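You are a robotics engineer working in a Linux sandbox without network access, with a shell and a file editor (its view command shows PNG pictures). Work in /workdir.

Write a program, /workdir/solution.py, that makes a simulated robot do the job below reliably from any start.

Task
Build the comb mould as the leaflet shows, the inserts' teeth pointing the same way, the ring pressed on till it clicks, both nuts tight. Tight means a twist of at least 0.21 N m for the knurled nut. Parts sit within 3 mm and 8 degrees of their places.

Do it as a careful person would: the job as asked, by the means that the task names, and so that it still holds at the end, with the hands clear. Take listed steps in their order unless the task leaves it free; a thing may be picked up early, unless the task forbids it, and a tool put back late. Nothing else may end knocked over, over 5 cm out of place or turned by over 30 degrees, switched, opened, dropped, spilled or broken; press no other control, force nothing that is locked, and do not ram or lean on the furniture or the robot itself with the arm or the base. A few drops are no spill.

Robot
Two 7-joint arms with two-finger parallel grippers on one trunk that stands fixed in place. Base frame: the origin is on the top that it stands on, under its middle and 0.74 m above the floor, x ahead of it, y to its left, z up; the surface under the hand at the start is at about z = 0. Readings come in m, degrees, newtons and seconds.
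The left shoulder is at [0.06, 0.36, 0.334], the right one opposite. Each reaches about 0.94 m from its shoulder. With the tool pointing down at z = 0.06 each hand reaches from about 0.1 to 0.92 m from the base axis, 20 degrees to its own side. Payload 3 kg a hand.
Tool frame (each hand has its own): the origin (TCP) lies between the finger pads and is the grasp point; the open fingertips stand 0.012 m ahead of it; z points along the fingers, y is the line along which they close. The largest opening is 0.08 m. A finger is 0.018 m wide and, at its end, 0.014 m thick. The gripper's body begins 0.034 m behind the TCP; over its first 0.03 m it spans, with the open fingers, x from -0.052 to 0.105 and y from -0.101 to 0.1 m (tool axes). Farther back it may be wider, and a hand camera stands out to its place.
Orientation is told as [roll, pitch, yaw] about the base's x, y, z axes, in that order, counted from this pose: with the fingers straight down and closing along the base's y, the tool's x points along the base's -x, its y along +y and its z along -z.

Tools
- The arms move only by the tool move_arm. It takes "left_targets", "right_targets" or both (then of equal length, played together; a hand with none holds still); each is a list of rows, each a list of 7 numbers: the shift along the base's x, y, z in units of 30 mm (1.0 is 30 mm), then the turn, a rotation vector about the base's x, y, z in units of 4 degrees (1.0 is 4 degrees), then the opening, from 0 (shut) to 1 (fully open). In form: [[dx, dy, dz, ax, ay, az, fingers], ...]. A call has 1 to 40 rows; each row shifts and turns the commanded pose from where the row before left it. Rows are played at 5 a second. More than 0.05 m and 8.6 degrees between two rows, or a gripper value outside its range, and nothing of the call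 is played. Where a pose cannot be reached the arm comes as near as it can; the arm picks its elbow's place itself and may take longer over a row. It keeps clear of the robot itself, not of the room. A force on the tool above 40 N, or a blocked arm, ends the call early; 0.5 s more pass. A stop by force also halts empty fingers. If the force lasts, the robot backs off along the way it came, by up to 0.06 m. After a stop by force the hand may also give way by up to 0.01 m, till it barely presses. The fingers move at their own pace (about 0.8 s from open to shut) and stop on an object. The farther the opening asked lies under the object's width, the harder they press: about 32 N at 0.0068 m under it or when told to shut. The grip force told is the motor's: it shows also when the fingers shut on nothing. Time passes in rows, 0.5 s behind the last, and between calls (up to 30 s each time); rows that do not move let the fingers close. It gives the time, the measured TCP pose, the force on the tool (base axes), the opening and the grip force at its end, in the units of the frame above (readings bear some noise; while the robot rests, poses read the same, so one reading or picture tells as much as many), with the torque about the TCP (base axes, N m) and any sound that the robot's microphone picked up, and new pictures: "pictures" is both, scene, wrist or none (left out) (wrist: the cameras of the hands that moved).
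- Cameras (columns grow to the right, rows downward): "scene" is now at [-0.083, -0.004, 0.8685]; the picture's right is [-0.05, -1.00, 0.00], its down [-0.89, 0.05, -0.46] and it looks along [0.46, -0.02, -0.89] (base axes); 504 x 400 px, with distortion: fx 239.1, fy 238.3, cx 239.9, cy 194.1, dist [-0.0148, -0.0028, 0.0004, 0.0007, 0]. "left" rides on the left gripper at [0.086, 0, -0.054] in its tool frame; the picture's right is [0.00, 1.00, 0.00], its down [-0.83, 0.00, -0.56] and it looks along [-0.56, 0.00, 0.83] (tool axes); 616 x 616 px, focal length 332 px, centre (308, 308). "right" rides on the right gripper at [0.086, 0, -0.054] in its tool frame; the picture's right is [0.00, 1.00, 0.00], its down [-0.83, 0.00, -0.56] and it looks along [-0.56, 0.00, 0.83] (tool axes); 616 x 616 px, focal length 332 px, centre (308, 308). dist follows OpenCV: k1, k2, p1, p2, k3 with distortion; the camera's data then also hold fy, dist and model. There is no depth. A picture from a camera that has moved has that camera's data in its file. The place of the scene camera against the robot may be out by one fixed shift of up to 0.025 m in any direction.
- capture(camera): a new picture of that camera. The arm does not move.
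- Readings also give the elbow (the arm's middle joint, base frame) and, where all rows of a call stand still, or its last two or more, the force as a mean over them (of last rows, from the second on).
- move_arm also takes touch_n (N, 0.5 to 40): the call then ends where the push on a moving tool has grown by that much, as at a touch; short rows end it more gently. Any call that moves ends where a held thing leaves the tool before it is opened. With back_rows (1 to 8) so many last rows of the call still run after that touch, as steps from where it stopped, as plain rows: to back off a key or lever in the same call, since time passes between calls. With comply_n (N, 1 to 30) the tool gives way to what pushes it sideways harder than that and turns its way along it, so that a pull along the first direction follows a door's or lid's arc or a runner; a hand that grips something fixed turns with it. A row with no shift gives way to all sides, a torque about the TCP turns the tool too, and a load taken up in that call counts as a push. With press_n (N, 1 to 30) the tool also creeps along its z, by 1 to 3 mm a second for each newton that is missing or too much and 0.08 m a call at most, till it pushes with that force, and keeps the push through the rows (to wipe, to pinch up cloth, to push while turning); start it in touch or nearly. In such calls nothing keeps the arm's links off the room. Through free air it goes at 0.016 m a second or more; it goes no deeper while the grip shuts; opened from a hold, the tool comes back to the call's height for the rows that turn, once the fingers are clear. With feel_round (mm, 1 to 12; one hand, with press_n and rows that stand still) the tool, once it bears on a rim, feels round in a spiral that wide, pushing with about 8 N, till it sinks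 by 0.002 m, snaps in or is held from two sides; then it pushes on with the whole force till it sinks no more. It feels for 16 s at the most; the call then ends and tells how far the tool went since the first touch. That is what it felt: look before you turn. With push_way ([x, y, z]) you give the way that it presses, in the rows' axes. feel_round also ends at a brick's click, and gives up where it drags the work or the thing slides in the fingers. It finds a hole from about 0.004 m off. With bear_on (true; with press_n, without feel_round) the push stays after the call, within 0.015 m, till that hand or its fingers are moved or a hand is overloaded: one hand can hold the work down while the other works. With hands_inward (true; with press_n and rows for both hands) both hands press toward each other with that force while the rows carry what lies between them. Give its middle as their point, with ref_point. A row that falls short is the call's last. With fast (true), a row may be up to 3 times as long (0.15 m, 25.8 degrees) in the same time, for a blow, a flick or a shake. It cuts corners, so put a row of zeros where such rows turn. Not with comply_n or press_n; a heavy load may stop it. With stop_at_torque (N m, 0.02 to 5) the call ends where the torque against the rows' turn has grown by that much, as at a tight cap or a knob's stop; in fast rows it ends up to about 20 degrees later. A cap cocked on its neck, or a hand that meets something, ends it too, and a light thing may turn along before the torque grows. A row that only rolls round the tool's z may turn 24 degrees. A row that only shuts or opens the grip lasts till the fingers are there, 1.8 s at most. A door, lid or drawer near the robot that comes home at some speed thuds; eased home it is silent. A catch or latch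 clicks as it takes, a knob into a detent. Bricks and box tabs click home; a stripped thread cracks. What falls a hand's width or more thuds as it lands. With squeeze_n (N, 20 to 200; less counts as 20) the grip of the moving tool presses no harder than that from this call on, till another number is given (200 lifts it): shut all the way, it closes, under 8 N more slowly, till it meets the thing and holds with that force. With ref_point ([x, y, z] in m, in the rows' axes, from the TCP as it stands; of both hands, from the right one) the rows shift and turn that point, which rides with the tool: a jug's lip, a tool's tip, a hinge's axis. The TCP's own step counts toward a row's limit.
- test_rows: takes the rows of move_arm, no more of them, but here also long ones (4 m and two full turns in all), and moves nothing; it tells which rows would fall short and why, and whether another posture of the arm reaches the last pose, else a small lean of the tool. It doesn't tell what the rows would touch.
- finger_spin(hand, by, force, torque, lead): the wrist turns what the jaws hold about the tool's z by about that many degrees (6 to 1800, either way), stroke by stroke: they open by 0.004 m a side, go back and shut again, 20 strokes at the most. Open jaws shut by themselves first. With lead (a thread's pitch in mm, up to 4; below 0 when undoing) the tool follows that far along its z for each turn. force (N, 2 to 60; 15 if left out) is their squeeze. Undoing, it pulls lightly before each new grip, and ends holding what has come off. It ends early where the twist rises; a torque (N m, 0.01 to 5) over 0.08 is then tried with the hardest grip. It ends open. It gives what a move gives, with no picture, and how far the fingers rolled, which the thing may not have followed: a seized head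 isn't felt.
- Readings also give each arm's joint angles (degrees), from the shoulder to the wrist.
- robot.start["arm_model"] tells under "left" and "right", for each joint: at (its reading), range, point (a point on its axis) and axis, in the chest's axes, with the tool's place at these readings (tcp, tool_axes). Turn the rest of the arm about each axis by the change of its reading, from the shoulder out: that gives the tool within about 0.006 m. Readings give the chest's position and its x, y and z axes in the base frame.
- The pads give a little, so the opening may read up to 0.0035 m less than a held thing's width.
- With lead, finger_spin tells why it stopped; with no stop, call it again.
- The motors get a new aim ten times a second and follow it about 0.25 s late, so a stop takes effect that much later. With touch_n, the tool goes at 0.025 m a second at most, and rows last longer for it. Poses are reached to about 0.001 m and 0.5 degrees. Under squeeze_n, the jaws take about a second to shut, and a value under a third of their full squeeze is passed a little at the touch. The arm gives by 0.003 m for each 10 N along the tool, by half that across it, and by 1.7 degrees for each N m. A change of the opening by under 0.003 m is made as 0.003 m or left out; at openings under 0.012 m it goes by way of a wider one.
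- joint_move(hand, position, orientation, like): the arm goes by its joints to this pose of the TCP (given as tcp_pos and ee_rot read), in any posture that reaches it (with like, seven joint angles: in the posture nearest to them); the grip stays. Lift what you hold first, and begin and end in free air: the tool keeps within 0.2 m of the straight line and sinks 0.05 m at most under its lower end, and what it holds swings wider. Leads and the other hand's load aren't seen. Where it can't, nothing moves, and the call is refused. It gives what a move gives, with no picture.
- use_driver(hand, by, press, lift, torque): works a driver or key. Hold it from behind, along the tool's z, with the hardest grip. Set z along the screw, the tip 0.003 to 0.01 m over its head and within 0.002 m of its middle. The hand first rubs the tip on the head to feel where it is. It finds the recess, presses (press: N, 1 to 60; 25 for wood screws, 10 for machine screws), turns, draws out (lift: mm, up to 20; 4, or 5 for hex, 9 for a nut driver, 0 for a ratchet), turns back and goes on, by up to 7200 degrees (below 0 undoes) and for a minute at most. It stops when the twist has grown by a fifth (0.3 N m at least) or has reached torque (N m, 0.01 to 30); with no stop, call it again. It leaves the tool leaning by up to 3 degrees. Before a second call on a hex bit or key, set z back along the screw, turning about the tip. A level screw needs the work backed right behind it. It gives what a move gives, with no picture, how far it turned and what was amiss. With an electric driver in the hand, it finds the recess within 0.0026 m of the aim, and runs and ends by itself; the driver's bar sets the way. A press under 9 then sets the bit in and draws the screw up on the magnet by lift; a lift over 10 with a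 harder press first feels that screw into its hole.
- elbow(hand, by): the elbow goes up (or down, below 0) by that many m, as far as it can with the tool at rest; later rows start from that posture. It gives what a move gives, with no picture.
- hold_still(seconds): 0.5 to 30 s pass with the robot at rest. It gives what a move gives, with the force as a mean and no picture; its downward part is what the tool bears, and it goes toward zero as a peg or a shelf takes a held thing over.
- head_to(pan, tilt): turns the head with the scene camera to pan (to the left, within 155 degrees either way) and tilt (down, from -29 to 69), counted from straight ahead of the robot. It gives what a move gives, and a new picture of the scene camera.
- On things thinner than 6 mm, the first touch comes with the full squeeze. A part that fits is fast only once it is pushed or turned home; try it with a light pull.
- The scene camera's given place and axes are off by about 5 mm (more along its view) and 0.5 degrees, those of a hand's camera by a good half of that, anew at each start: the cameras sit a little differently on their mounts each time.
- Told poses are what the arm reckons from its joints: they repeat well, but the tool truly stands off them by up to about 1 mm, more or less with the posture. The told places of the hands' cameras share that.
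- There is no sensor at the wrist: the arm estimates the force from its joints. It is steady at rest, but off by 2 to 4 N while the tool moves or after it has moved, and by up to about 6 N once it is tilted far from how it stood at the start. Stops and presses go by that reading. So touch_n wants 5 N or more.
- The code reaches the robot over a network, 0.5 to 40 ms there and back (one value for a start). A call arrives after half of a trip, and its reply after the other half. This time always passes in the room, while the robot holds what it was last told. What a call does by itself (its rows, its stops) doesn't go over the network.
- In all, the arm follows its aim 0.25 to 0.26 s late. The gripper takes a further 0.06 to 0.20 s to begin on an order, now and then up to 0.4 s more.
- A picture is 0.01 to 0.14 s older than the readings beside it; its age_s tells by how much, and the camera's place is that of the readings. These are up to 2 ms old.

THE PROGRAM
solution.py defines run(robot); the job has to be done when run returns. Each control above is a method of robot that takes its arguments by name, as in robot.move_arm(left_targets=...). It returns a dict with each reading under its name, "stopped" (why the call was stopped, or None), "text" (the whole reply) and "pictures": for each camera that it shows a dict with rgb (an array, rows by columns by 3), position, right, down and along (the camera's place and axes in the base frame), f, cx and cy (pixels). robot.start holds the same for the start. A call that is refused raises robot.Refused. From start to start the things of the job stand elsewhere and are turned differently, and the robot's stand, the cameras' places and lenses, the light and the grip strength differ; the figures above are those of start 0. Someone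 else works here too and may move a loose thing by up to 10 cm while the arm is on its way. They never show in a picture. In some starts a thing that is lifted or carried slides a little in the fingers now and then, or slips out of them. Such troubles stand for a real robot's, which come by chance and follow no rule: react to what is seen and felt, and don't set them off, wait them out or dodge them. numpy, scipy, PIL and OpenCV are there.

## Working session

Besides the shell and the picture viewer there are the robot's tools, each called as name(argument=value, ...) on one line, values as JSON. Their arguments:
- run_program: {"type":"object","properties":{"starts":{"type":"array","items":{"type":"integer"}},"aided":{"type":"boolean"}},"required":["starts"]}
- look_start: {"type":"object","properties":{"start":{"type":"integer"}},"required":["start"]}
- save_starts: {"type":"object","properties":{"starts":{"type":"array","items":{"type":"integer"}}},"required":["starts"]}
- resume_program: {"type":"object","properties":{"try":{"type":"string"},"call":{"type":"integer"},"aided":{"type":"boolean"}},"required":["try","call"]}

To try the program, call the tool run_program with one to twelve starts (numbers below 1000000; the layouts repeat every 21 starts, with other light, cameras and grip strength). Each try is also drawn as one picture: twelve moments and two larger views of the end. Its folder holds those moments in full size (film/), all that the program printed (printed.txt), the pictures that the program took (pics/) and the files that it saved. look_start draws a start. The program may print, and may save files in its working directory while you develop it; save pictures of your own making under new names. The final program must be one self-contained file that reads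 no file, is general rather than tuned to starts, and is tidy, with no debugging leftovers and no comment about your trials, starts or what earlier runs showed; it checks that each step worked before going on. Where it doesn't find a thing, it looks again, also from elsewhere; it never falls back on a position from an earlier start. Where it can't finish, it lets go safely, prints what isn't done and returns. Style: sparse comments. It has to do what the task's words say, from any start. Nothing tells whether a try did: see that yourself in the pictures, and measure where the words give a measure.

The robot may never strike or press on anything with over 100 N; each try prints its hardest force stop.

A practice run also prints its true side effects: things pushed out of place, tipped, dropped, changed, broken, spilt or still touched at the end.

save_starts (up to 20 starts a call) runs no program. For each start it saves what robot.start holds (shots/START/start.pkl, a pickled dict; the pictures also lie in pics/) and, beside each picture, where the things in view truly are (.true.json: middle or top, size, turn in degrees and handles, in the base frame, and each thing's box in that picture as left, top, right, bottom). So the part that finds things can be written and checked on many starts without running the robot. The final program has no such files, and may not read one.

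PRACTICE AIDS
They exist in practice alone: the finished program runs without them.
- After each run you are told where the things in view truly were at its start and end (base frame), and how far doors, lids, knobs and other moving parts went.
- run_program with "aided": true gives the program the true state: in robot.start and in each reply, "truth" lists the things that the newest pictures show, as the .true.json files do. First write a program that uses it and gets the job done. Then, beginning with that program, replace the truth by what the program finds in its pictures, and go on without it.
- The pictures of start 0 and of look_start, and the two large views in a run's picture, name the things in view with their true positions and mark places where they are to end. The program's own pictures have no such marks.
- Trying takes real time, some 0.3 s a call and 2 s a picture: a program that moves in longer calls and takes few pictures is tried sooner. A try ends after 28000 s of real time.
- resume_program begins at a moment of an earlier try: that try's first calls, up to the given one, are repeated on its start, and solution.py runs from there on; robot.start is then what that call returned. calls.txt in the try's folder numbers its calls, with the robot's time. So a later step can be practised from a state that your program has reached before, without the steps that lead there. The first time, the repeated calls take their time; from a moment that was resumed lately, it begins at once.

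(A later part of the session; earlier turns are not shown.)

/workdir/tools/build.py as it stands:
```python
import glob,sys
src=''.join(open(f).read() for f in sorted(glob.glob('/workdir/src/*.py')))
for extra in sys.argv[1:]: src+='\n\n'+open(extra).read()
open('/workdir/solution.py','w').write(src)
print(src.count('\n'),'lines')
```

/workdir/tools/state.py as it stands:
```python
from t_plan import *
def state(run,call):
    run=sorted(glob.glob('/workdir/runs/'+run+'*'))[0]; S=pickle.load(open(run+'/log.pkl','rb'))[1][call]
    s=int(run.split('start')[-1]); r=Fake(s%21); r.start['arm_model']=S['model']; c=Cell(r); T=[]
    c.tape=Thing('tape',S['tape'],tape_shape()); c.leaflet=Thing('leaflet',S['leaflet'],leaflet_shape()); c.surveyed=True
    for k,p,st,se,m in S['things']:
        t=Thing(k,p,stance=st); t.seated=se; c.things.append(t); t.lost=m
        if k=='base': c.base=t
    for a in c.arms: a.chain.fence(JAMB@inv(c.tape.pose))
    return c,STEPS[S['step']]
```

```bash
cd /workdir && grep -E "SLIP|FOUND|CLEAR|PRINT|==|put down" runs/042_start50/notes.txt | cut -c1-150 | head -70; ls runs/042_start50
```

```text
56 78s == spacer direct right 2.9 0
72 123s PRINT Trying again: the spacer isn't where it was.
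83 138s FOUND spacer stance 0 lean 0 [  21.8 -248.1    0.2]
83 138s == spacer direct right 2.9 0
105 167s SLIP test spacer [-137.2  -36.8  117. ] 0.138
105 167s PRINT Trying again: the spacer was let go.
119 190s FOUND spacer stance 0 lean 0 [-120.3  -26.7    0.9]
119 190s == spacer direct left 3.9 0
156 251s == spacer direct left 4.4 0
192 298s == ejector direct left 2.1 0
215 324s SLIP test ejector [-62.6 -47.8 117. ] 0.105
215 324s PRINT Trying again: the ejector was let go.
341 535s FOUND ejector stance 90 lean 31 [-54.  -57.4  12.8]
341 535s == ejector fetch right 3.3 0
354 584s PRINT Trying again: stopped (right hand): the force on the tool passed its limit at 40 N (the readings are from after the stop); the commande
358 592s put down 0.365 [333.7   1.9  20.7]
373 614s FOUND ejector stance 90 lean 31 [-198.5  -72.2   -6.6]
373 614s == ejector fetch left 3.3 0
387 656s put down -0.285 [333.7   1.9  20.7]
401 674s FOUND ejector stance 0 lean 0 [-195.6  -87.2    0.4]
401 674s == ejector direct left 2.1 0
439 727s == spring fetch left 1.2 15
453 750s put down -0.695 [333.7  15.4   0. ]
455 752s == spring direct left 4.8 0.018
478 778s SLIP test spring [-125.6  -84.3   98.7] 0.0715
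478 778s PRINT Trying again: the spring was let go.
490 799s FOUND spring stance 0 lean 0 [-101.2  -60.1   -0.2]
490 799s == spring direct right 5 0.018
524 851s == spring fetch right 1.2 24
538 872s put down 0.0537 [333.7  15.4   0. ]
540 874s == spring direct right 4.8 0.018
565 908s SLIP test spring [ 45.9 -55.2 117. ] 0.0866
565 908s PRINT Trying again: the spring was let go.
581 936s FOUND spring stance 0 lean 1 [ 45.6 -41.8  17. ]
581 936s == spring direct left 7.1 0.018
618 1010s == shove cavity [  1.8 -35.    0. ]
641 1067s FOUND cavity stance 0 lean 0 [-245.    77.7   -0.4]
641 1067s == shove cavity [  1.7 -35.    0. ]
668 1133s FOUND cavity stance 0 lean 0 [-242.5   67.5   -0. ]
668 1133s == cavity fetch right 3.9 0
681 1164s put down 0.00126 [294.4  55.4   0. ]
683 1167s == cavity direct right 1.1 0
723 1220s == brass direct right 2.8 0
743 1243s SLIP at [ 597.4 -147.2   40.9] in base [  89.3 -174.1   41.7] 1.24e+03
743 1243s PRINT Trying again: the brass slipped out.
754 1258s FOUND brass stance 0 lean 0 [  89.6 -173.7    1. ]
754 1258s == brass direct right 2.8 0
790 1317s == copper fetch left 2.3 0
803 1343s put down 0.982 [333.7  15.4   0. ]
805 1346s == copper direct left 2.8 0
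828 1376s SLIP test copper [ 62.8 -48.9 117. ] 0.175
828 1376s PRINT Trying again: the copper was let go.
843 1397s FOUND copper stance 0 lean 0 [ 45.9 -25.1  64.3]
843 1397s == copper direct right 3.5 0
879 1462s == bush direct right 2.5 0
902 1492s SLIP test bush [ -19.6 -120.9   90. ] 0.0767
902 1492s PRINT Trying again: the bush was let go.
918 1518s FOUND bush stance 0 lean 0 [ -24.  -115.3    0.1]
918 1518s == bush direct right 2.7 0
956 1581s == bush direct right 2.9 0
979 1616s SLIP test bush [140.2 -83.6 117. ] 0.105
979 1616s PRINT Trying again: the bush was let go.
994 1639s FOUND bush stance 0 lean 0 [129.  -73.4   0.9]
994 1639s == bush direct right 2.9 0
1032 1698s == top direct right 1.8 0
1069 1749s == sprue fetch right 1.5 35
1084 1779s put down 3.32 [ 490.8 -104.6    0. ]
1086 1781s == sprue direct right 3.3 0
1124 1818s == ring direct right 2.8 0
1162 1871s == nut direct right 1.9 0
calls.txt
film
film.png
log.pkl
notes.txt
pics
printed.txt
solution.py
stock_0083.pkl
stock_0119.pkl
stock_0225.pkl
stock_0261.pkl
stock_0341.pkl
stock_0373.pkl
stock_0401.pkl
stock_0490.pkl
stock_0581.pkl
stock_0641.pkl
stock_0668.pkl
stock_0754.pkl
stock_0843.pkl
stock_0918.pkl
stock_0994.pkl
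stock_1197.pkl
```

```bash
cd /workdir && grep -E "SLIP|FOUND|CLEAR|PRINT|==|put down|down|felt" runs/042_start49/notes.txt | cut -c1-150 | tail -50
```

```text
1045 1960s put down -0.628 [ 412.  -104.9    0. ]
1047 1963s == top direct right 1.9 0
1080 2003s down [-0.1  0.6  8.3] [ 2.  -0.1 -0.2]
1081 2005s down [-0.1  0.8  8.3] [ 1.5  0.1 -0.4]
1082 2013s felt [-1.2 -0.3  8.3] ): it sank and bears again, or i
1083 2015s down [-1.1  0.3  8.3] [ 1.5 -0.7 -1. ]
1084 2021s felt [ 0.4 -0.6  8.2] ): it sank and bears again, or i
1085 2023s down [ 0.8 -0.2  8. ] [ 1.2 -0.6 -0.3]
1086 2029s felt [ 0.4 -0.1  7.8] ): it sank and bears again, or i
1087 2030s down [0.6 0.3 7.9] [-5.3 -7.8 19.5]
1088 2047s felt [-0.3  1.1  7.6] 
1088 2047s PRINT Trying again: the top doesn't go down to its seat.
1093 2055s put down 0.0106 [ 412.  -104.9    0. ]
1095 2058s == top direct right 1.9 0
1123 2092s down [0.2 0.4 7.9] [ 2.  -0.6 -1. ]
1124 2093s down [0.3 0.3 7.9] [ 1.5  0.3 -0.9]
1125 2104s felt [-1.1 -0.   7.8] ): it sank and bears again, or i
1126 2105s down [-0.9  0.4  7.8] [2.2 0.6 1. ]
1127 2122s felt [-0.8 -0.3  7.7] 
1128 2124s down [-0.9 -0.3  7.7] [0.8 0.7 0. ]
1129 2141s felt [-0.1 -1.6  7.9] 
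1130 2143s down [-0.1 -1.5  7.8] [ 2.2  2.4 23.3]
1131 2159s felt [-0.7 -0.2  8.3] 
1131 2159s PRINT Trying again: the top doesn't go down to its seat.
1136 2168s put down 5.11 [ 412.  -104.9    0. ]
1138 2170s == top direct right 1.9 0
1166 2204s down [0.1 0.3 8. ] [ 0.  -0.1 -0.3]
1167 2206s down [0.2 0.4 8. ] [ 0.7  0.2 -0.2]
1168 2223s felt [-0.   0.4  7.9] 
1169 2225s down [-0.2  0.5  7.9] [-1.3 -3.   3.4]
1170 2230s felt [-0.2 -0.1  7.9] ): it sank and bears again, or i
1171 2232s down [-0.   0.3  7.9] [ 0.5 -0.3  0.1]
1172 2238s felt [ 0.8 -0.5  8. ] ): it sank and bears again, or i
1173 2240s down [ 0.9 -0.   8. ] [-6.7 -6.8 19.3]
1174 2254s felt [ 1.6 -1.1  7.9] ): it sank and bears again, or i
1174 2254s PRINT Trying again: the top doesn't go down to its seat.
1179 2263s put down 0.0178 [ 412.  -104.9    0. ]
1181 2266s == top direct right 1.9 0
1209 2301s down [0.3 0.5 8. ] [-0.1 -0.4 -0.4]
1210 2303s down [0.2 0.4 8. ] [-1.  -0.3 -0.6]
1211 2320s felt [-0.4 -0.3  8.1] 
1212 2322s down [-0.4 -0.4  7.8] [ 1.2 -0.7  0.6]
1213 2328s felt [ 1.2 -0.5  7.6] ): it sank and bears again, or i
1214 2329s down [1.4 0.1 7.6] [-4.9 -7.7 18.1]
1215 2346s felt [0.9 0.2 7.8] 
1216 2347s down [0.9 0.3 7.7] [-10.4 -11.8  28.1]
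1217 2352s felt [ 0.6 -0.4  7.2] ): it sank and bears again, or i
1217 2352s PRINT Trying again: the top doesn't go down to its seat.
1222 2363s put down -0.41 [ 412.  -104.9    0. ]
1225 2369s PRINT Not done: top, sprue, ring, nut, nut.
```

```bash
cd /workdir && grep -E "SLIP|FOUND|CLEAR|PRINT|==|put down|recognise top" runs/042_start49/notes.txt | cut -c1-220 | tail -32 | head -22; cat tools/stock.py
```

```text
851 1508s == top direct right 1.9 0
892 1611s PRINT Trying again: the top doesn't go down to its seat.
897 1620s put down 0.325 [ 412.  -104.9    0. ]
899 1623s == top direct right 1.9 0
935 1731s PRINT Trying again: the top doesn't go down to its seat.
940 1742s put down -0.402 [ 412.  -104.9    0. ]
942 1744s == top direct right 1.9 0
962 1768s SLIP at [ 412.2 -104.8   45.1] in base [ -12.1 -207.    45.1] 1.77e+03
962 1768s PRINT Trying again: the top slipped out.
970 1780s recognise top [('+', 0.95, 0, [413, -108, 0]), ('', 0.86, 180, [413, -108, 0]), ('', 0.4, 0, [356, -141, 0])]
970 1780s FOUND top stance 0 lean 0 [  -9.2 -209.4    0.4]
970 1780s == top direct right 1.9 0
991 1807s SLIP at [449.3 -58.   69.1] in base [   1.2 -148.8   69. ] 1.81e+03
991 1807s PRINT Trying again: the top slipped out.
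1005 1835s recognise top [('+', 0.88, 0, [438, -81, 0]), ('', 0.83, 180, [438, -81, 0]), ('', 0.33, 89, [498, 37, 16])]
1005 1835s FOUND top stance 0 lean 0 [   1.1 -174.9   -0.2]
1005 1835s == top direct right 1.8 0
1040 1951s PRINT Trying again: the top doesn't go down to its seat.
1045 1960s put down -0.628 [ 412.  -104.9    0. ]
1047 1963s == top direct right 1.9 0
1088 2047s PRINT Trying again: the top doesn't go down to its seat.
1093 2055s put down 0.0106 [ 412.  -104.9    0. ]
from state import *
def load_stock(run,call):
    d=pickle.load(open(glob.glob('/workdir/runs/%s*/stock_%04d.pkl'%(run,call))[0],'rb')); V=[]
    for p in d['views']:
        v=View.__new__(View); e=Eye(); e.error=p['error']; e.sighted=e.error.copy()
        v.eye,v.mount,v.told,v.focal,v.middle,v.radial=e,p['mount'],p['told'],p['focal'],p['middle'],[0,0]
        v.rgb=cv2.imdecode(p['jpg'],1); v.tool=v.told@inv(v.mount); v.blind=p['blind']; v.cached_field=None; V.append(v)
    O=[]
    for k,p,st,se in d['others']:
        t=Thing(k,p,leaflet_shape() if k=='leaflet' else None,st); t.seated=se; O.append(t)
    T={}
    for tr in d.get('truth',[]):
        for t in (tr['things'] if isinstance(tr,dict) else tr or []):
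            if t['name'] in KIND: T[(KIND[t['name']],tuple(t['centre']))]=t
    return d,V,O,T
def sheet(items,cols=4,name='a'):
    while len(items)%cols: items.append(items[0]*0)
    im=np.vstack([np.hstack(items[i:i+cols]) for i in range(0,len(items),cols)]); cv2.imwrite('/workdir/v/%s.jpg'%name,im[...,::-1],[1,88])
if __name__=='__main__':
    I=[]
    for a in sys.argv[1:]:
        run,call=a.split(':'); d,V,O,T=load_stock(run,int(call))
        for k,p,st,lost in d['after'][:1]:
            t=Thing(k,p,stance=st); B=best_views(V,t,O,4)
            print(a,k,lost,[(x['centre'],x['tilt']) for (kk,_),x in T.items() if kk==k])
            for v in B[:2]:
                uv=v.project(apply(t.pose,t.shape.rows[:,:3])); I.append(overlay(v,[t],380,r=np.ptp(uv,axis=0).max()/2+45,others=O))
    sheet(I)
```

View /workdir/runs/042_start49/film.png

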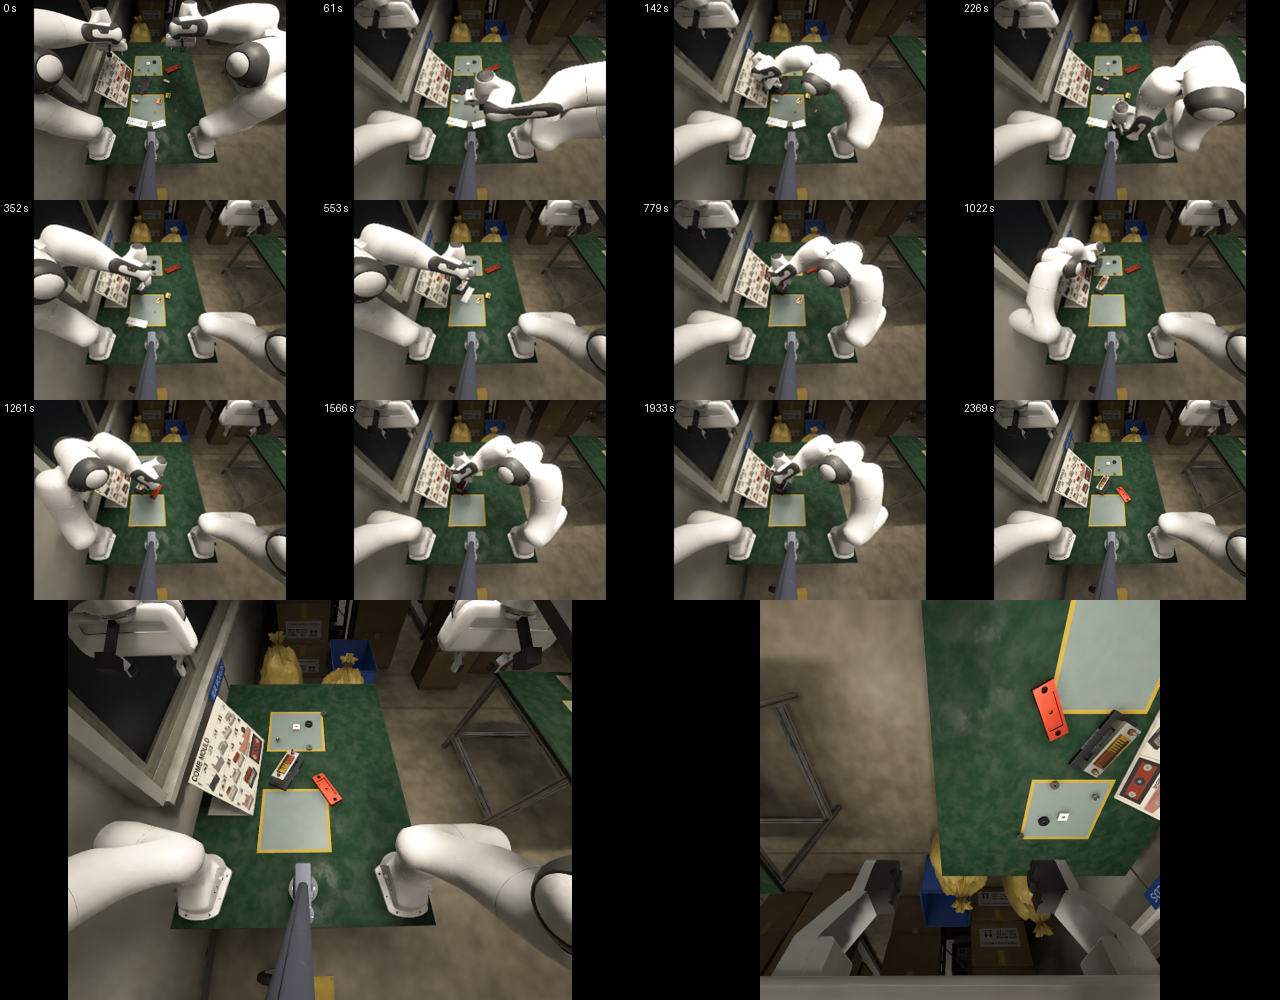

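```bash
cd /workdir && nproc && free -g | head -2 && ls runs/04[12]*/stock_*.pkl | wc -l && du -sh runs && df -h /workdir | tail -1 && cat tools/state.py tools/sum.py && python tools/build.py exp/debug.py && tail -3 solution.py
```

```text
2
               total        used        free      shared  buff/cache   available
Mem:               3           0           3           0           0           3
137
4.7G	runs
/dev/vda        252G  6.4G   75G   8% /
from t_plan import *
def state(run,call):
    run=sorted(glob.glob('/workdir/runs/'+run+'*'))[0]; S=pickle.load(open(run+'/log.pkl','rb'))[1][call]
    s=int(run.split('start')[-1]); r=Fake(s%21); r.start['arm_model']=S['model']; c=Cell(r); T=[]
    c.tape=Thing('tape',S['tape'],tape_shape()); c.leaflet=Thing('leaflet',S['leaflet'],leaflet_shape()); c.surveyed=True
    for k,p,st,se,m in S['things']:
        t=Thing(k,p,stance=st); t.seated=se; c.things.append(t); t.lost=m
        if k=='base': c.base=t
    for a in c.arms: a.chain.fence(JAMB@inv(c.tape.pose))
    return c,STEPS[S['step']]
# sum.py RUNPREFIX: compact digest of notes
import sys,glob,re
for run in sorted(glob.glob('/workdir/runs/'+sys.argv[1]+'*')):
    try: L=open(run+'/notes.txt').read().split('\n')
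    except FileNotFoundError: print(run,'no notes'); continue
    print('#####',run.split('/')[-1],L[-2].split()[:2])
    for l in L:
        if re.search(r'PRINT|SLIP|refused|stopped|SEAT False|felt|shove|SOUND.*(thud|crack)|grip \S+ \[',l): print(' ',l[:int(sys.argv[2]) if len(sys.argv)>2 else 130].replace('PRINT Trying again:','!'))
2155 lines
    except Exception: print(traceback.format_exc()[-700:])
    _print('done',[t.kind[:3] for t in _CELL[0].things if not t.seated],[t.kind for t in _CELL[0].things if t.lost])
    pickle.dump((_LOG,_STATES),open('log.pkl','wb')); open('notes.txt','w').write('\n'.join(_NOTES)+'\n'); _print('real s',round(time.time()-t))
```

run_program(starts=[147,155,162,149,150,151,153,156,157,158,163,166])

```text
start 147: the program ran to its end; ended at 1524 s after 852 calls; force stops 0; side effects: none; picture: runs/043_start147/film.png
truly, at the start (base frame, m): mould base middle [0.519, 0.04, 0.049], turned -178.0 degrees; ejector plate middle [0.407, -0.223, 0.024], turned -178.0 degrees; spacer block middle [0.211, -0.082, 0.016], turned -74.0 degrees; return spring middle [0.52, -0.074, 0.011], turned 135.0 degrees; spacer block middle [0.109, 0.061, 0.016], turned 150.0 degrees; cavity plate middle [0.302, 0.121, 0.008], turned -180.0 degrees; brass comb insert middle [0.303, -0.28, 0.007], turned -52.0 degrees; copper comb insert middle [0.143, 0.202, 0.007], turned -67.0 degrees; guide bush middle [0.782, -0.06, 0.007], turned 174.0 degrees; top plate middle [0.74, 0.259, 0.01], turned 100.0 degrees; sprue bush middle [0.625, -0.064, 0.012], turned 4.0 degrees; locating ring middle [0.858, -0.048, 0.006], turned 21.0 degrees; knurled nut middle [0.819, 0.053, 0.008], turned 150.0 degrees; knurled nut middle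 [0.41, -0.114, 0.008], turned -156.0 degrees; leaflet middle [0.432, 0.293, 0.133], turned 1.0 degrees; bush stand middle [0.745, 0.035, 0.007], turned 0.0 degrees
truly, at the end (base frame, m): mould base middle [0.519, 0.039, 0.049], turned -178.0 degrees; ejector plate middle [0.519, 0.039, 0.04], turned -178.0 degrees; spacer block middle [0.453, 0.037, 0.032], turned 2.0 degrees; spacer block middle [0.585, 0.041, 0.032], turned -178.0 degrees; cavity plate middle [0.518, 0.039, 0.056], turned -178.0 degrees; top plate middle [0.519, 0.04, 0.074], turned -178.0 degrees; sprue bush middle [0.52, 0.041, 0.084], turned 153.0 degrees; locating ring middle [0.519, 0.04, 0.09], turned 157.0 degrees; knurled nut middle [0.585, 0.041, 0.092], turned 8.0 degrees; knurled nut middle [0.453, 0.037, 0.092], turned -169.0 degrees
852 The mould is built.
done ['sta'] []
real s 1921

start 155: the program ran to its end; ended at 1633 s after 922 calls; force stops 0; side effects: none; picture: runs/043_start155/film.png
truly, at the start (base frame, m): mould base middle [0.541, 0.04, 0.049], turned -10.0 degrees; ejector plate middle [0.314, 0.006, 0.024], turned 153.0 degrees; spacer block middle [0.459, -0.2, 0.016], turned 25.0 degrees; spacer block middle [0.148, -0.017, 0.016], turned 69.0 degrees; cavity plate middle [0.313, 0.161, 0.008], turned 3.0 degrees; brass comb insert middle [0.598, -0.147, 0.007], turned 144.0 degrees; copper comb insert middle [0.162, -0.209, 0.007], turned 84.0 degrees; guide bush middle [0.42, -0.065, 0.007], turned 71.0 degrees; guide bush middle [0.487, 0.154, 0.007], turned -9.0 degrees; top plate middle [0.731, -0.133, 0.01], turned 130.0 degrees; sprue bush middle [0.867, -0.022, 0.012], turned 15.0 degrees; locating ring middle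 [0.602, -0.064, 0.006], turned 18.0 degrees; knurled nut middle [0.717, 0.249, 0.008], turned 69.0 degrees; knurled nut middle [0.616, 0.149, 0.008], turned -140.0 degrees; leaflet middle [0.432, 0.317, 0.133], turned 1.0 degrees; bush stand middle [0.795, 0.035, 0.007], turned 0.0 degrees
truly, at the end (base frame, m): mould base middle [0.541, 0.04, 0.049], turned -10.0 degrees; ejector plate middle [0.541, 0.04, 0.04], turned -10.0 degrees; spacer block middle [0.476, 0.051, 0.032], turned 170.0 degrees; spacer block middle [0.606, 0.028, 0.032], turned 170.0 degrees; cavity plate middle [0.54, 0.04, 0.056], turned 170.0 degrees; top plate middle [0.541, 0.04, 0.074], turned -10.0 degrees; sprue bush middle [0.542, 0.04, 0.084], turned -177.0 degrees; locating ring middle [0.541, 0.04, 0.09], turned -41.0 degrees; knurled nut middle [0.606, 0.028, 0.092], turned 40.0 degrees; knurled nut middle [0.476, 0.051, 0.092], turned 141.0 degrees
152 Trying again: the ejector slipped out.
796 Trying again: the nut slipped out.
922 The mould is built.
done ['sta'] []
real s 1876

start 162: the program ran to its end; ended at 1476 s after 836 calls; force stops 0; side effects: none; picture: runs/043_start162/film.png
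truly, at the start (base frame, m): mould base middle [0.448, 0.185, 0.049], turned -87.0 degrees; ejector plate middle [0.306, 0.209, 0.024], turned 120.0 degrees; spacer block middle [0.415, 0.358, 0.016], turned -133.0 degrees; return spring middle [0.408, 0.429, 0.011], turned -86.0 degrees; spacer block middle [0.412, 0.621, 0.016], turned -70.0 degrees; return spring middle [0.46, 0.532, 0.011], turned -158.0 degrees; cavity plate middle [0.552, 0.365, 0.008], turned -88.0 degrees; copper comb insert middle [0.383, 0.509, 0.007], turned 119.0 degrees; top plate middle [0.506, -0.18, 0.01], turned 97.0 degrees; sprue bush middle [0.423, -0.25, 0.012], turned 77.0 degrees; locating ring middle [0.31, 0.068, 0.006], turned 166.0 degrees; knurled nut middle [0.392, 0.016, 0.008], turned -17.0 degrees; knurled nut middle [0.359, -0.165, 0.008], turned 34.0 degrees; bush stand middle [0.435, -0.095, 0.007], turned -90.0 degrees; leaflet middle [0.71, 0.309, 0.133], turned -87.0 degrees
truly, at the end (base frame, m): mould base middle [0.447, 0.185, 0.049], turned -87.0 degrees; ejector plate middle [0.447, 0.186, 0.04], turned 93.0 degrees; spacer block middle [0.45, 0.119, 0.032], turned 93.0 degrees; spacer block middle [0.444, 0.251, 0.032], turned -87.0 degrees; cavity plate middle [0.448, 0.185, 0.056], turned -87.0 degrees; top plate middle [0.447, 0.184, 0.074], turned 93.0 degrees; sprue bush middle [0.447, 0.184, 0.084], turned -74.0 degrees; locating ring middle [0.447, 0.184, 0.09], turned -161.0 degrees; knurled nut middle [0.451, 0.119, 0.092], turned 72.0 degrees; knurled nut middle [0.444, 0.251, 0.092], turned -13.0 degrees
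575 Trying again: the ring slipped out.
836 The mould is built.
done ['sta'] []
real s 1804

start 149: the program ran to its end; ended at 1557 s after 895 calls; force stops 0; side effects: none; picture: runs/043_start149/film.png
truly, at the start (base frame, m): mould base middle [0.446, 0.169, 0.049], turned -90.0 degrees; ejector plate middle [0.314, 0.197, 0.024], turned -41.0 degrees; spacer block middle [0.507, 0.309, 0.016], turned 66.0 degrees; return spring middle [0.372, 0.382, 0.011], turned 40.0 degrees; return spring middle [0.565, 0.211, 0.011], turned -44.0 degrees; cavity plate middle [0.494, 0.402, 0.008], turned -9.0 degrees; brass comb insert middle [0.346, 0.44, 0.007], turned -96.0 degrees; copper comb insert middle [0.256, 0.312, 0.007], turned -116.0 degrees; guide bush middle [0.484, -0.058, 0.007], turned -1.0 degrees; top plate middle [0.566, -0.132, 0.01], turned 95.0 degrees; sprue bush middle [0.437, -0.258, 0.012], turned 13.0 degrees; locating ring middle [0.485, 0.02, 0.006], turned -104.0 degrees; knurled nut middle [0.266, -0.001, 0.008], turned 113.0 degrees; knurled nut middle [0.322, 0.07, 0.008], turned 107.0 degrees; bush stand middle [0.435, -0.095, 0.007], turned -90.0 degrees; leaflet middle [0.7, 0.22, 0.133], turned -91.0 degrees
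truly, at the end (base frame, m): mould base middle [0.445, 0.169, 0.049], turned -89.0 degrees; ejector plate middle [0.445, 0.169, 0.04], turned -89.0 degrees; spacer block middle [0.444, 0.235, 0.032], turned 91.0 degrees; spacer block middle [0.445, 0.103, 0.032], turned 91.0 degrees; cavity plate middle [0.445, 0.169, 0.056], turned -89.0 degrees; top plate middle [0.445, 0.168, 0.074], turned 91.0 degrees; sprue bush middle [0.445, 0.168, 0.084], turned -43.0 degrees; locating ring middle [0.445, 0.168, 0.09], turned 167.0 degrees; knurled nut middle [0.444, 0.235, 0.092], turned 101.0 degrees; knurled nut middle [0.446, 0.103, 0.092], turned 78.0 degrees
369 Trying again: the brass slipped out.
688 Trying again: the nut slipped out.
895 The mould is built.
done ['sta'] []
real s 1916

start 150: the program ran to its end; ended at 1356 s after 771 calls; force stops 0; side effects: none; picture: runs/043_start150/film.png
truly, at the start (base frame, m): mould base middle [0.525, 0.013, 0.049], turned 172.0 degrees; ejector plate middle [0.159, -0.091, 0.024], turned 94.0 degrees; spacer block middle [0.499, 0.145, 0.016], turned 108.0 degrees; spacer block middle [0.328, 0.01, 0.016], turned -122.0 degrees; return spring middle [0.518, -0.092, 0.011], turned 45.0 degrees; cavity plate middle [0.273, 0.141, 0.008], turned 12.0 degrees; brass comb insert middle [0.449, -0.153, 0.007], turned -93.0 degrees; copper comb insert middle [0.075, 0.088, 0.007], turned -17.0 degrees; guide bush middle [0.445, -0.085, 0.007], turned -85.0 degrees; guide bush middle [0.784, -0.044, 0.007], turned -95.0 degrees; top plate middle [0.798, 0.279, 0.01], turned 136.0 degrees; sprue bush middle [0.389, 0.004, 0.012], turned -15.0 degrees; locating ring middle [0.84, -0.179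, 0.006], turned 73.0 degrees; knurled nut middle [0.678, 0.118, 0.008], turned -162.0 degrees; knurled nut middle [0.673, -0.134, 0.008], turned -27.0 degrees; leaflet middle [0.443, 0.324, 0.133], turned -3.0 degrees
truly, at the end (base frame, m): mould base middle [0.525, 0.013, 0.049], turned 172.0 degrees; ejector plate middle [0.525, 0.013, 0.04], turned 172.0 degrees; spacer block middle [0.59, 0.004, 0.032], turned 172.0 degrees; spacer block middle [0.46, 0.022, 0.032], turned -7.0 degrees; cavity plate middle [0.525, 0.013, 0.056], turned -8.0 degrees; guide bush middle [0.46, 0.021, 0.071], turned -125.0 degrees; guide bush middle [0.59, 0.003, 0.071], turned 4.0 degrees; top plate middle [0.525, 0.012, 0.074], turned 172.0 degrees; sprue bush middle [0.524, 0.012, 0.084], turned -40.0 degrees; locating ring middle [0.525, 0.012, 0.09], turned -55.0 degrees; knurled nut middle [0.59, 0.004, 0.092], turned 155.0 degrees; knurled nut middle [0.46, 0.022, 0.092], turned -160.0 degrees
771 The mould is built.
done ['sta'] []
real s 1678

start 151: the program ran to its end; ended at 347 s after 237 calls; force stops 0; side effects: none; picture: runs/043_start151/film.png
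truly, at the start (base frame, m): mould base middle [0.708, -0.175, 0.049], turned 145.0 degrees; ejector plate middle [0.345, 0.007, 0.024], turned -26.0 degrees; spacer block middle [0.136, -0.165, 0.016], turned 3.0 degrees; return spring middle [0.491, -0.073, 0.011], turned -82.0 degrees; spacer block middle [0.185, -0.02, 0.016], turned 34.0 degrees; return spring middle [0.29, -0.245, 0.011], turned -143.0 degrees; cavity plate middle [0.324, 0.137, 0.008], turned -25.0 degrees; brass comb insert middle [0.434, -0.09, 0.007], turned 36.0 degrees; copper comb insert middle [0.308, -0.151, 0.007], turned -154.0 degrees; guide bush middle [0.439, -0.156, 0.007], turned 51.0 degrees; guide bush middle [0.646, 0.059, 0.007], turned -76.0 degrees; top plate middle [0.761, 0.108, 0.01], turned 8.0 degrees; sprue bush middle [0.781, 0.214, 0.012], turned 41.0 degrees; locating ring middle [0.57, 0.015, 0.006], turned -31.0 degrees; knurled nut middle [0.606, 0.119, 0.008], turned -12.0 degrees; knurled nut middle [0.454, 0.124, 0.008], turned -69.0 degrees
truly, at the end (base frame, m): mould base middle [0.708, -0.175, 0.049], turned 145.0 degrees; ejector plate middle [0.708, -0.175, 0.04], turned 145.0 degrees; spacer block middle [0.761, -0.213, 0.032], turned 145.0 degrees; return spring middle [0.678, -0.153, 0.037], turned 46.0 degrees; spacer block middle [0.654, -0.138, 0.032], turned -35.0 degrees; return spring middle [0.29, -0.245, 0.011], turned -143.0 degrees; cavity plate middle [0.324, 0.137, 0.008], turned -25.0 degrees; brass comb insert middle [0.434, -0.09, 0.007], turned 36.0 degrees; copper comb insert middle [0.308, -0.151, 0.007], turned -154.0 degrees; guide bush middle [0.439, -0.156, 0.007], turned 51.0 degrees; guide bush middle [0.646,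 0.059, 0.007], turned -76.0 degrees; top plate middle [0.761, 0.108, 0.01], turned 8.0 degrees; sprue bush middle [0.781, 0.214, 0.012], turned 41.0 degrees; locating ring middle [0.57, 0.015, 0.006], turned -31.0 degrees; knurled nut middle [0.606, 0.119, 0.008], turned -12.0 degrees; knurled nut middle [0.454, 0.124, 0.008], turned -69.0 degrees
79 Trying again: the spacer isn't where it was.
237 Trying again: no free way for the left arm.
237 Trying again: no free way for the left arm.
237 Trying again: no free way for the left arm.
237 Trying again: no free way for the left arm.
237 Trying again: no free way for the left arm.
237 Trying again: no free way for the left arm.
237 Trying again: no free way for the left arm.
237 Trying again: no free way for the left arm.
237 Trying again: no free way for the left arm.
237 Trying again: no free way for the left arm.
237 Trying again: no free way for the left arm.
237 Trying again: no free way for the left arm.
237 Trying again: no free way for the left arm.
237 Trying again: no free way for the left arm.
237 Not done: spring, cavity, brass, copper, bush, bush, top, sprue, ring, nut, nut.
done ['cop', 'bra', 'top', 'sta', 'cav', 'nut', 'rin', 'nut', 'spr', 'bus', 'bus', 'spr'] []
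real s 528

start 153: the program ran to its end; ended at 1357 s after 786 calls; force stops 0; side effects: none; picture: runs/043_start153/film.png
truly, at the start (base frame, m): mould base middle [0.362, 0.047, 0.049], turned 130.0 degrees; ejector plate middle [0.524, 0.31, 0.024], turned -169.0 degrees; spacer block middle [0.355, 0.373, 0.016], turned 33.0 degrees; spacer block middle [0.628, 0.351, 0.016], turned -163.0 degrees; cavity plate middle [0.605, 0.196, 0.008], turned 23.0 degrees; brass comb insert middle [0.245, 0.331, 0.007], turned -146.0 degrees; copper comb insert middle [0.778, 0.23, 0.007], turned -75.0 degrees; guide bush middle [0.502, 0.084, 0.007], turned 140.0 degrees; top plate middle [0.255, -0.141, 0.01], turned -133.0 degrees; sprue bush middle [0.201, 0.186, 0.012], turned -66.0 degrees; locating ring middle [0.253, -0.278, 0.006], turned 101.0 degrees; knurled nut middle [0.176, -0.004, 0.008], turned -92.0 degrees; knurled nut middle [0.403, -0.247, 0.008], turned -177.0 degrees; leaflet middle [0.602, -0.074, 0.133], turned -133.0 degrees
truly, at the end (base frame, m): mould base middle [0.362, 0.047, 0.049], turned 130.0 degrees; ejector plate middle [0.361, 0.047, 0.04], turned 130.0 degrees; spacer block middle [0.403, -0.004, 0.032], turned 129.0 degrees; spacer block middle [0.319, 0.098, 0.032], turned -51.0 degrees; cavity plate middle [0.362, 0.047, 0.056], turned 129.0 degrees; top plate middle [0.361, 0.046, 0.074], turned 130.0 degrees; sprue bush middle [0.361, 0.046, 0.084], turned -85.0 degrees; locating ring middle [0.361, 0.046, 0.09], turned -20.0 degrees; knurled nut middle [0.32, 0.098, 0.092], turned -124.0 degrees; knurled nut middle [0.404, -0.004, 0.092], turned -87.0 degrees
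156 Trying again: the ejector isn't where it was.
786 The mould is built.
done ['sta'] []
real s 1660

start 156: the program ran to its end; ended at 1422 s after 806 calls; force stops 0; side effects: none; picture: runs/043_start156/film.png
truly, at the start (base frame, m): mould base middle [0.621, 0.052, 0.049], turned -83.0 degrees; ejector plate middle [0.379, 0.034, 0.024], turned 177.0 degrees; spacer block middle [0.215, 0.11, 0.016], turned -9.0 degrees; return spring middle [0.497, -0.061, 0.011], turned 109.0 degrees; spacer block middle [0.269, -0.196, 0.016], turned -47.0 degrees; cavity plate middle [0.393, 0.15, 0.008], turned 14.0 degrees; brass comb insert middle [0.325, -0.081, 0.007], turned 133.0 degrees; copper comb insert middle [0.137, 0.18, 0.007], turned -81.0 degrees; guide bush middle [0.869, -0.052, 0.007], turned -106.0 degrees; guide bush middle [0.513, -0.116, 0.007], turned -41.0 degrees; top plate middle [0.851, 0.147, 0.01], turned -170.0 degrees; sprue bush middle [0.788, -0.03, 0.012], turned 166.0 degrees; locating ring middle [0.84, -0.107, 0.006], turned -160.0 degrees; knurled nut middle [0.62, -0.123, 0.008], turned 110.0 degrees; knurled nut middle [0.774, -0.088, 0.008], turned -157.0 degrees; leaflet middle [0.505, 0.336, 0.133], turned 1.0 degrees
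truly, at the end (base frame, m): mould base middle [0.62, 0.052, 0.049], turned -83.0 degrees; ejector plate middle [0.621, 0.052, 0.04], turned 98.0 degrees; spacer block middle [0.612, 0.117, 0.032], turned 97.0 degrees; spacer block middle [0.629, -0.013, 0.032], turned -83.0 degrees; cavity plate middle [0.62, 0.052, 0.056], turned 97.0 degrees; brass comb insert middle [0.617, 0.077, 0.065], turned -83.0 degrees; copper comb insert middle [0.623, 0.027, 0.065], turned -83.0 degrees; guide bush middle [0.629, -0.013, 0.071], turned 20.0 degrees; guide bush middle [0.612, 0.117, 0.071], turned -136.0 degrees; top plate middle [0.621, 0.052, 0.074], turned 97.0 degrees; sprue bush middle [0.621, 0.052, 0.084], turned -160.0 degrees; locating ring middle [0.621, 0.052, 0.09], turned -70.0 degrees; knurled nut middle [0.629, -0.014, 0.092], turned 85.0 degrees; knurled nut middle [0.612, 0.117, 0.092], turned -170.0 degrees
19 Trying again: no free way for the left arm.
806 The mould is built.
done ['sta'] []
real s 1754

start 157: the program ran to its end; ended at 1488 s after 826 calls; force stops 0; side effects: none; picture: runs/043_start157/film.png
truly, at the start (base frame, m): mould base middle [0.302, 0.137, 0.049], turned -43.0 degrees; ejector plate middle [0.456, 0.264, 0.024], turned 60.0 degrees; spacer block middle [0.534, 0.182, 0.016], turned -168.0 degrees; return spring middle [0.506, 0.077, 0.011], turned 158.0 degrees; spacer block middle [0.452, 0.473, 0.016], turned 38.0 degrees; return spring middle [0.415, 0.352, 0.011], turned 104.0 degrees; cavity plate middle [0.665, 0.312, 0.008], turned -106.0 degrees; brass comb insert middle [0.345, 0.395, 0.007], turned 106.0 degrees; copper comb insert middle [0.614, 0.466, 0.007], turned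 2.0 degrees; top plate middle [0.249, -0.153, 0.01], turned -132.0 degrees; sprue bush middle [0.214, -0.043, 0.012], turned 5.0 degrees; locating ring middle [0.149, -0.277, 0.006], turned 123.0 degrees; knurled nut middle [0.269, -0.01, 0.008], turned 118.0 degrees; knurled nut middle [0.179, 0.113, 0.008], turned -140.0 degrees; leaflet middle [0.554, -0.088, 0.133], turned -134.0 degrees
truly, at the end (base frame, m): mould base middle [0.302, 0.137, 0.049], turned -44.0 degrees; ejector plate middle [0.302, 0.137, 0.04], turned 137.0 degrees; spacer block middle [0.35, 0.091, 0.032], turned 136.0 degrees; cavity plate middle [0.302, 0.137, 0.056], turned -44.0 degrees; top plate middle [0.303, 0.137, 0.074], turned -44.0 degrees; locating ring middle [0.303, 0.137, 0.09], turned -45.0 degrees; knurled nut middle [0.254, 0.182, 0.092], turned 107.0 degrees; knurled nut middle [0.35, 0.091, 0.092], turned -61.0 degrees
545 Trying again: the ring didn't come between the fingers.
566 Trying again: the ring slipped out.
826 The mould is built.
done ['sta'] []
real s 1850

start 158: the program ran to its end; ended at 1397 s after 783 calls; force stops 0; side effects: none; picture: runs/043_start158/film.png
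truly, at the start (base frame, m): mould base middle [0.51, 0.053, 0.049], turned 5.0 degrees; ejector plate middle [0.49, -0.106, 0.024], turned -178.0 degrees; spacer block middle [0.22, -0.019, 0.016], turned 175.0 degrees; return spring middle [0.6, -0.098, 0.011], turned 39.0 degrees; spacer block middle [0.253, -0.101, 0.016], turned -17.0 degrees; return spring middle [0.346, 0.11, 0.011], turned 90.0 degrees; cavity plate middle [0.131, 0.145, 0.008], turned 174.0 degrees; brass comb insert middle [0.29, -0.02, 0.007], turned 42.0 degrees; copper comb insert middle [0.323, 0.052, 0.007], turned 8.0 degrees; guide bush middle [0.899, 0.128, 0.007], turned -59.0 degrees; guide bush middle [0.833, 0.03, 0.007], turned -12.0 degrees; top plate middle [0.8, -0.098, 0.01], turned -148.0 degrees; sprue bush middle [0.746, 0.117, 0.012], turned 44.0 degrees; locating ring middle [0.634, 0.159, 0.006], turned -41.0 degrees; knurled nut middle [0.357, -0.12, 0.008], turned 81.0 degrees; knurled nut middle [0.499, 0.174, 0.008], turned 7.0 degrees
truly, at the end (base frame, m): mould base middle [0.51, 0.053, 0.049], turned 5.0 degrees; ejector plate middle [0.51, 0.053, 0.04], turned -174.0 degrees; spacer block middle [0.575, 0.059, 0.032], turned -175.0 degrees; spacer block middle [0.444, 0.046, 0.032], turned 5.0 degrees; cavity plate middle [0.509, 0.053, 0.056], turned -175.0 degrees; top plate middle [0.511, 0.053, 0.074], turned 5.0 degrees; sprue bush middle [0.511, 0.053, 0.084], turned -148.0 degrees; locating ring middle [0.511, 0.053, 0.09], turned -119.0 degrees; knurled nut middle [0.444, 0.047, 0.092], turned 69.0 degrees; knurled nut middle [0.575, 0.059, 0.092], turned 85.0 degrees
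783 The mould is built.
done ['sta'] []
real s 1769

start 163: the program ran to its end; ended at 1451 s after 829 calls; force stops 0; side effects: none; picture: runs/043_start163/film.png
truly, at the start (base frame, m): mould base middle [0.286, 0.079, 0.049], turned -47.0 degrees; ejector plate middle [0.403, 0.182, 0.024], turned 130.0 degrees; spacer block middle [0.289, 0.36, 0.016], turned -70.0 degrees; spacer block middle [0.439, 0.308, 0.016], turned 16.0 degrees; return spring middle [0.426, 0.082, 0.011], turned -116.0 degrees; cavity plate middle [0.639, 0.216, 0.008], turned 47.0 degrees; brass comb insert middle [0.195, 0.334, 0.007], turned -52.0 degrees; copper comb insert middle [0.524, 0.266, 0.007], turned 56.0 degrees; top plate middle [0.246, -0.134, 0.01], turned -137.0 degrees; sprue bush middle [0.422, -0.075, 0.012], turned -159.0 degrees; locating ring middle [0.287, -0.285, 0.006], turned 8.0 degrees; knurled nut middle [0.117, 0.044, 0.008], turned -113.0 degrees; knurled nut middle [0.115, -0.221, 0.008], turned 1.0 degrees; leaflet middle [0.611, -0.074, 0.133], turned -134.0 degrees
truly, at the end (base frame, m): mould base middle [0.286, 0.079, 0.049], turned -47.0 degrees; ejector plate middle [0.286, 0.079, 0.04], turned 133.0 degrees; spacer block middle [0.331, 0.031, 0.032], turned 133.0 degrees; spacer block middle [0.241, 0.127, 0.032], turned -47.0 degrees; cavity plate middle [0.286, 0.079, 0.056], turned -47.0 degrees; top plate middle [0.286, 0.078, 0.074], turned 133.0 degrees; sprue bush middle [0.286, 0.078, 0.084], turned 97.0 degrees; locating ring middle [0.286, 0.078, 0.09], turned -117.0 degrees; knurled nut middle [0.241, 0.127, 0.092], turned 75.0 degrees; knurled nut middle [0.33, 0.031, 0.092], turned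 119.0 degrees
111 Trying again: the spacer slipped out.
518 Trying again: the sprue slipped out.
829 The mould is built.
done ['sta'] []
real s 1793

start 166: the program ran to its end; ended at 1427 s after 780 calls; force stops 0; side effects: none; picture: runs/043_start166/film.png
truly, at the start (base frame, m): mould base middle [0.561, 0.023, 0.049], turned -1.0 degrees; ejector plate middle [0.532, -0.147, 0.024], turned -108.0 degrees; spacer block middle [0.387, -0.188, 0.016], turned -77.0 degrees; return spring middle [0.587, 0.143, 0.011], turned -154.0 degrees; spacer block middle [0.181, 0.011, 0.016], turned 0.0 degrees; return spring middle [0.513, 0.15, 0.011], turned -69.0 degrees; cavity plate middle [0.329, -0.004, 0.008], turned -92.0 degrees; brass comb insert middle [0.209, 0.086, 0.007], turned -33.0 degrees; copper comb insert middle [0.267, 0.175, 0.007], turned -41.0 degrees; guide bush middle [0.419, -0.008, 0.007], turned 120.0 degrees; guide bush middle [0.455, 0.107, 0.007], turned 108.0 degrees; top plate middle [0.854, 0.202, 0.01], turned -24.0 degrees; sprue bush middle [0.708, -0.173, 0.012], turned -173.0 degrees; locating ring middle [0.728, -0.055, 0.006], turned 152.0 degrees; knurled nut middle [0.429, -0.106, 0.008], turned 158.0 degrees; knurled nut middle [0.457, -0.189, 0.008], turned -89.0 degrees
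truly, at the end (base frame, m): mould base middle [0.561, 0.022, 0.049], turned -1.0 degrees; ejector plate middle [0.561, 0.022, 0.04], turned 179.0 degrees; spacer block middle [0.495, 0.023, 0.032], turned -1.0 degrees; spacer block middle [0.627, 0.021, 0.032], turned -1.0 degrees; cavity plate middle [0.561, 0.022, 0.056], turned 179.0 degrees; brass comb insert middle [0.536, 0.023, 0.065], turned -1.0 degrees; guide bush middle [0.627, 0.022, 0.071], turned -45.0 degrees; guide bush middle [0.495, 0.024, 0.071], turned -161.0 degrees; top plate middle [0.561, 0.023, 0.074], turned 179.0 degrees; sprue bush middle [0.561, 0.023, 0.084], turned 6.0 degrees; locating ring middle [0.561, 0.023, 0.09], turned -38.0 degrees; knurled nut middle [0.495, 0.023, 0.092], turned 116.0 degrees; knurled nut middle [0.627, 0.022, 0.092], turned 61.0 degrees
100 Trying again: the spacer isn't where it was.
780 The mould is built.
done ['sta'] []
real s 1747
```

```bash
cd /workdir; tail -42 runs/043_start151/notes.txt | cut -c1-200 | head -24; tail -12 runs/043_start151/calls.txt | cut -c1-330; head -30 runs/043_start156/notes.txt | cut -c1-200 | grep -v recognise; sed -n 14,24p runs/043_start156/calls.txt | cut -c1-300
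```

```text
235 341s == spring fetch left 0.7 0
237 347s PRINT Trying again: no free way for the left arm.
237 347s checkpoint spring
237 347s == spring fetch left 0.7 0
237 347s PRINT Trying again: no free way for the left arm.
237 347s checkpoint spring
237 347s == spring fetch left 0.7 0
237 347s PRINT Trying again: no free way for the left arm.
237 347s checkpoint spring
237 347s == spring fetch left 0.7 0
237 347s PRINT Trying again: no free way for the left arm.
237 347s checkpoint spring
237 347s == spring fetch left 0.7 0
237 347s PRINT Trying again: no free way for the left arm.
237 347s checkpoint spring
237 347s == spring fetch left 0.7 0
237 347s PRINT Trying again: no free way for the left arm.
237 347s checkpoint spring
237 347s == spring fetch left 0.7 0
237 347s PRINT Trying again: no free way for the left arm.
237 347s checkpoint spring
237 347s == spring fetch left 0.7 0
237 347s PRINT Trying again: no free way for the left arm.
237 347s checkpoint spring
225 332.8 s move_arm
226 334.5 s move_arm
227 335.5 s hold_still
228 335.5 s capture
229 336.4 s joint_move
230 337.4 s hold_still
231 337.4 s capture
232 339.6 s joint_move
233 340.6 s hold_still
234 340.6 s capture
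235 345.6 s joint_move
236 347.3 s move_arm
19 33s PRINT Trying again: no free way for the left arm.
74 108s found 17 [(array([-2.7, -0.9, -0.6]), array([0.1, 0.1, 0.6])), (array([ 1.3, -0.1,  4.8]), array([-0.5,  0.3,  0. ]))]
74 108s checkpoint spacer
74 108s == spacer direct left 3.3 0
85 152s base 0.86 (-0.2 -0.3 0.0|-0.1 -0.0 -0.0)
91 158s see spacer 0.92 [215.5 110.8  -0.2]
94 162s held 23.5 24
100 169s base 0.87 (0.0 -0.1 -0.1|-0.0 -0.0 -0.0)
100 169s grip 0.94  (-0.6 0.1 0.0|0.0 -0.3 0.1)
102 180s down [ 0.2  0.1 -0.5] [0.  0.7 0.8]
112 189s base 0.89 (0.1 0.1 0.2|0.0 -0.0 0.0)
112 189s seen 0.91
112 189s SEAT True (0.2 -0.7 -0.6|-0.0 -0.4 0.1)
112 189s checkpoint spacer
112 189s == spacer direct right 3.2 0
117 198s base 0.86 (-0.2 0.5 -0.0|-0.0 -0.0 0.1)
123 205s see spacer 0.98 [ 269.  -195.8    0.4]
14 26.3 s joint_move
15 27.3 s hold_still
16 27.4 s capture
17 32.3 s joint_move
18 33.3 s hold_still
19 33.4 s capture
20 42.3 s joint_move
21 43.3 s hold_still
22 43.3 s capture
23 47.4 s joint_move
24 48.4 s hold_still
```

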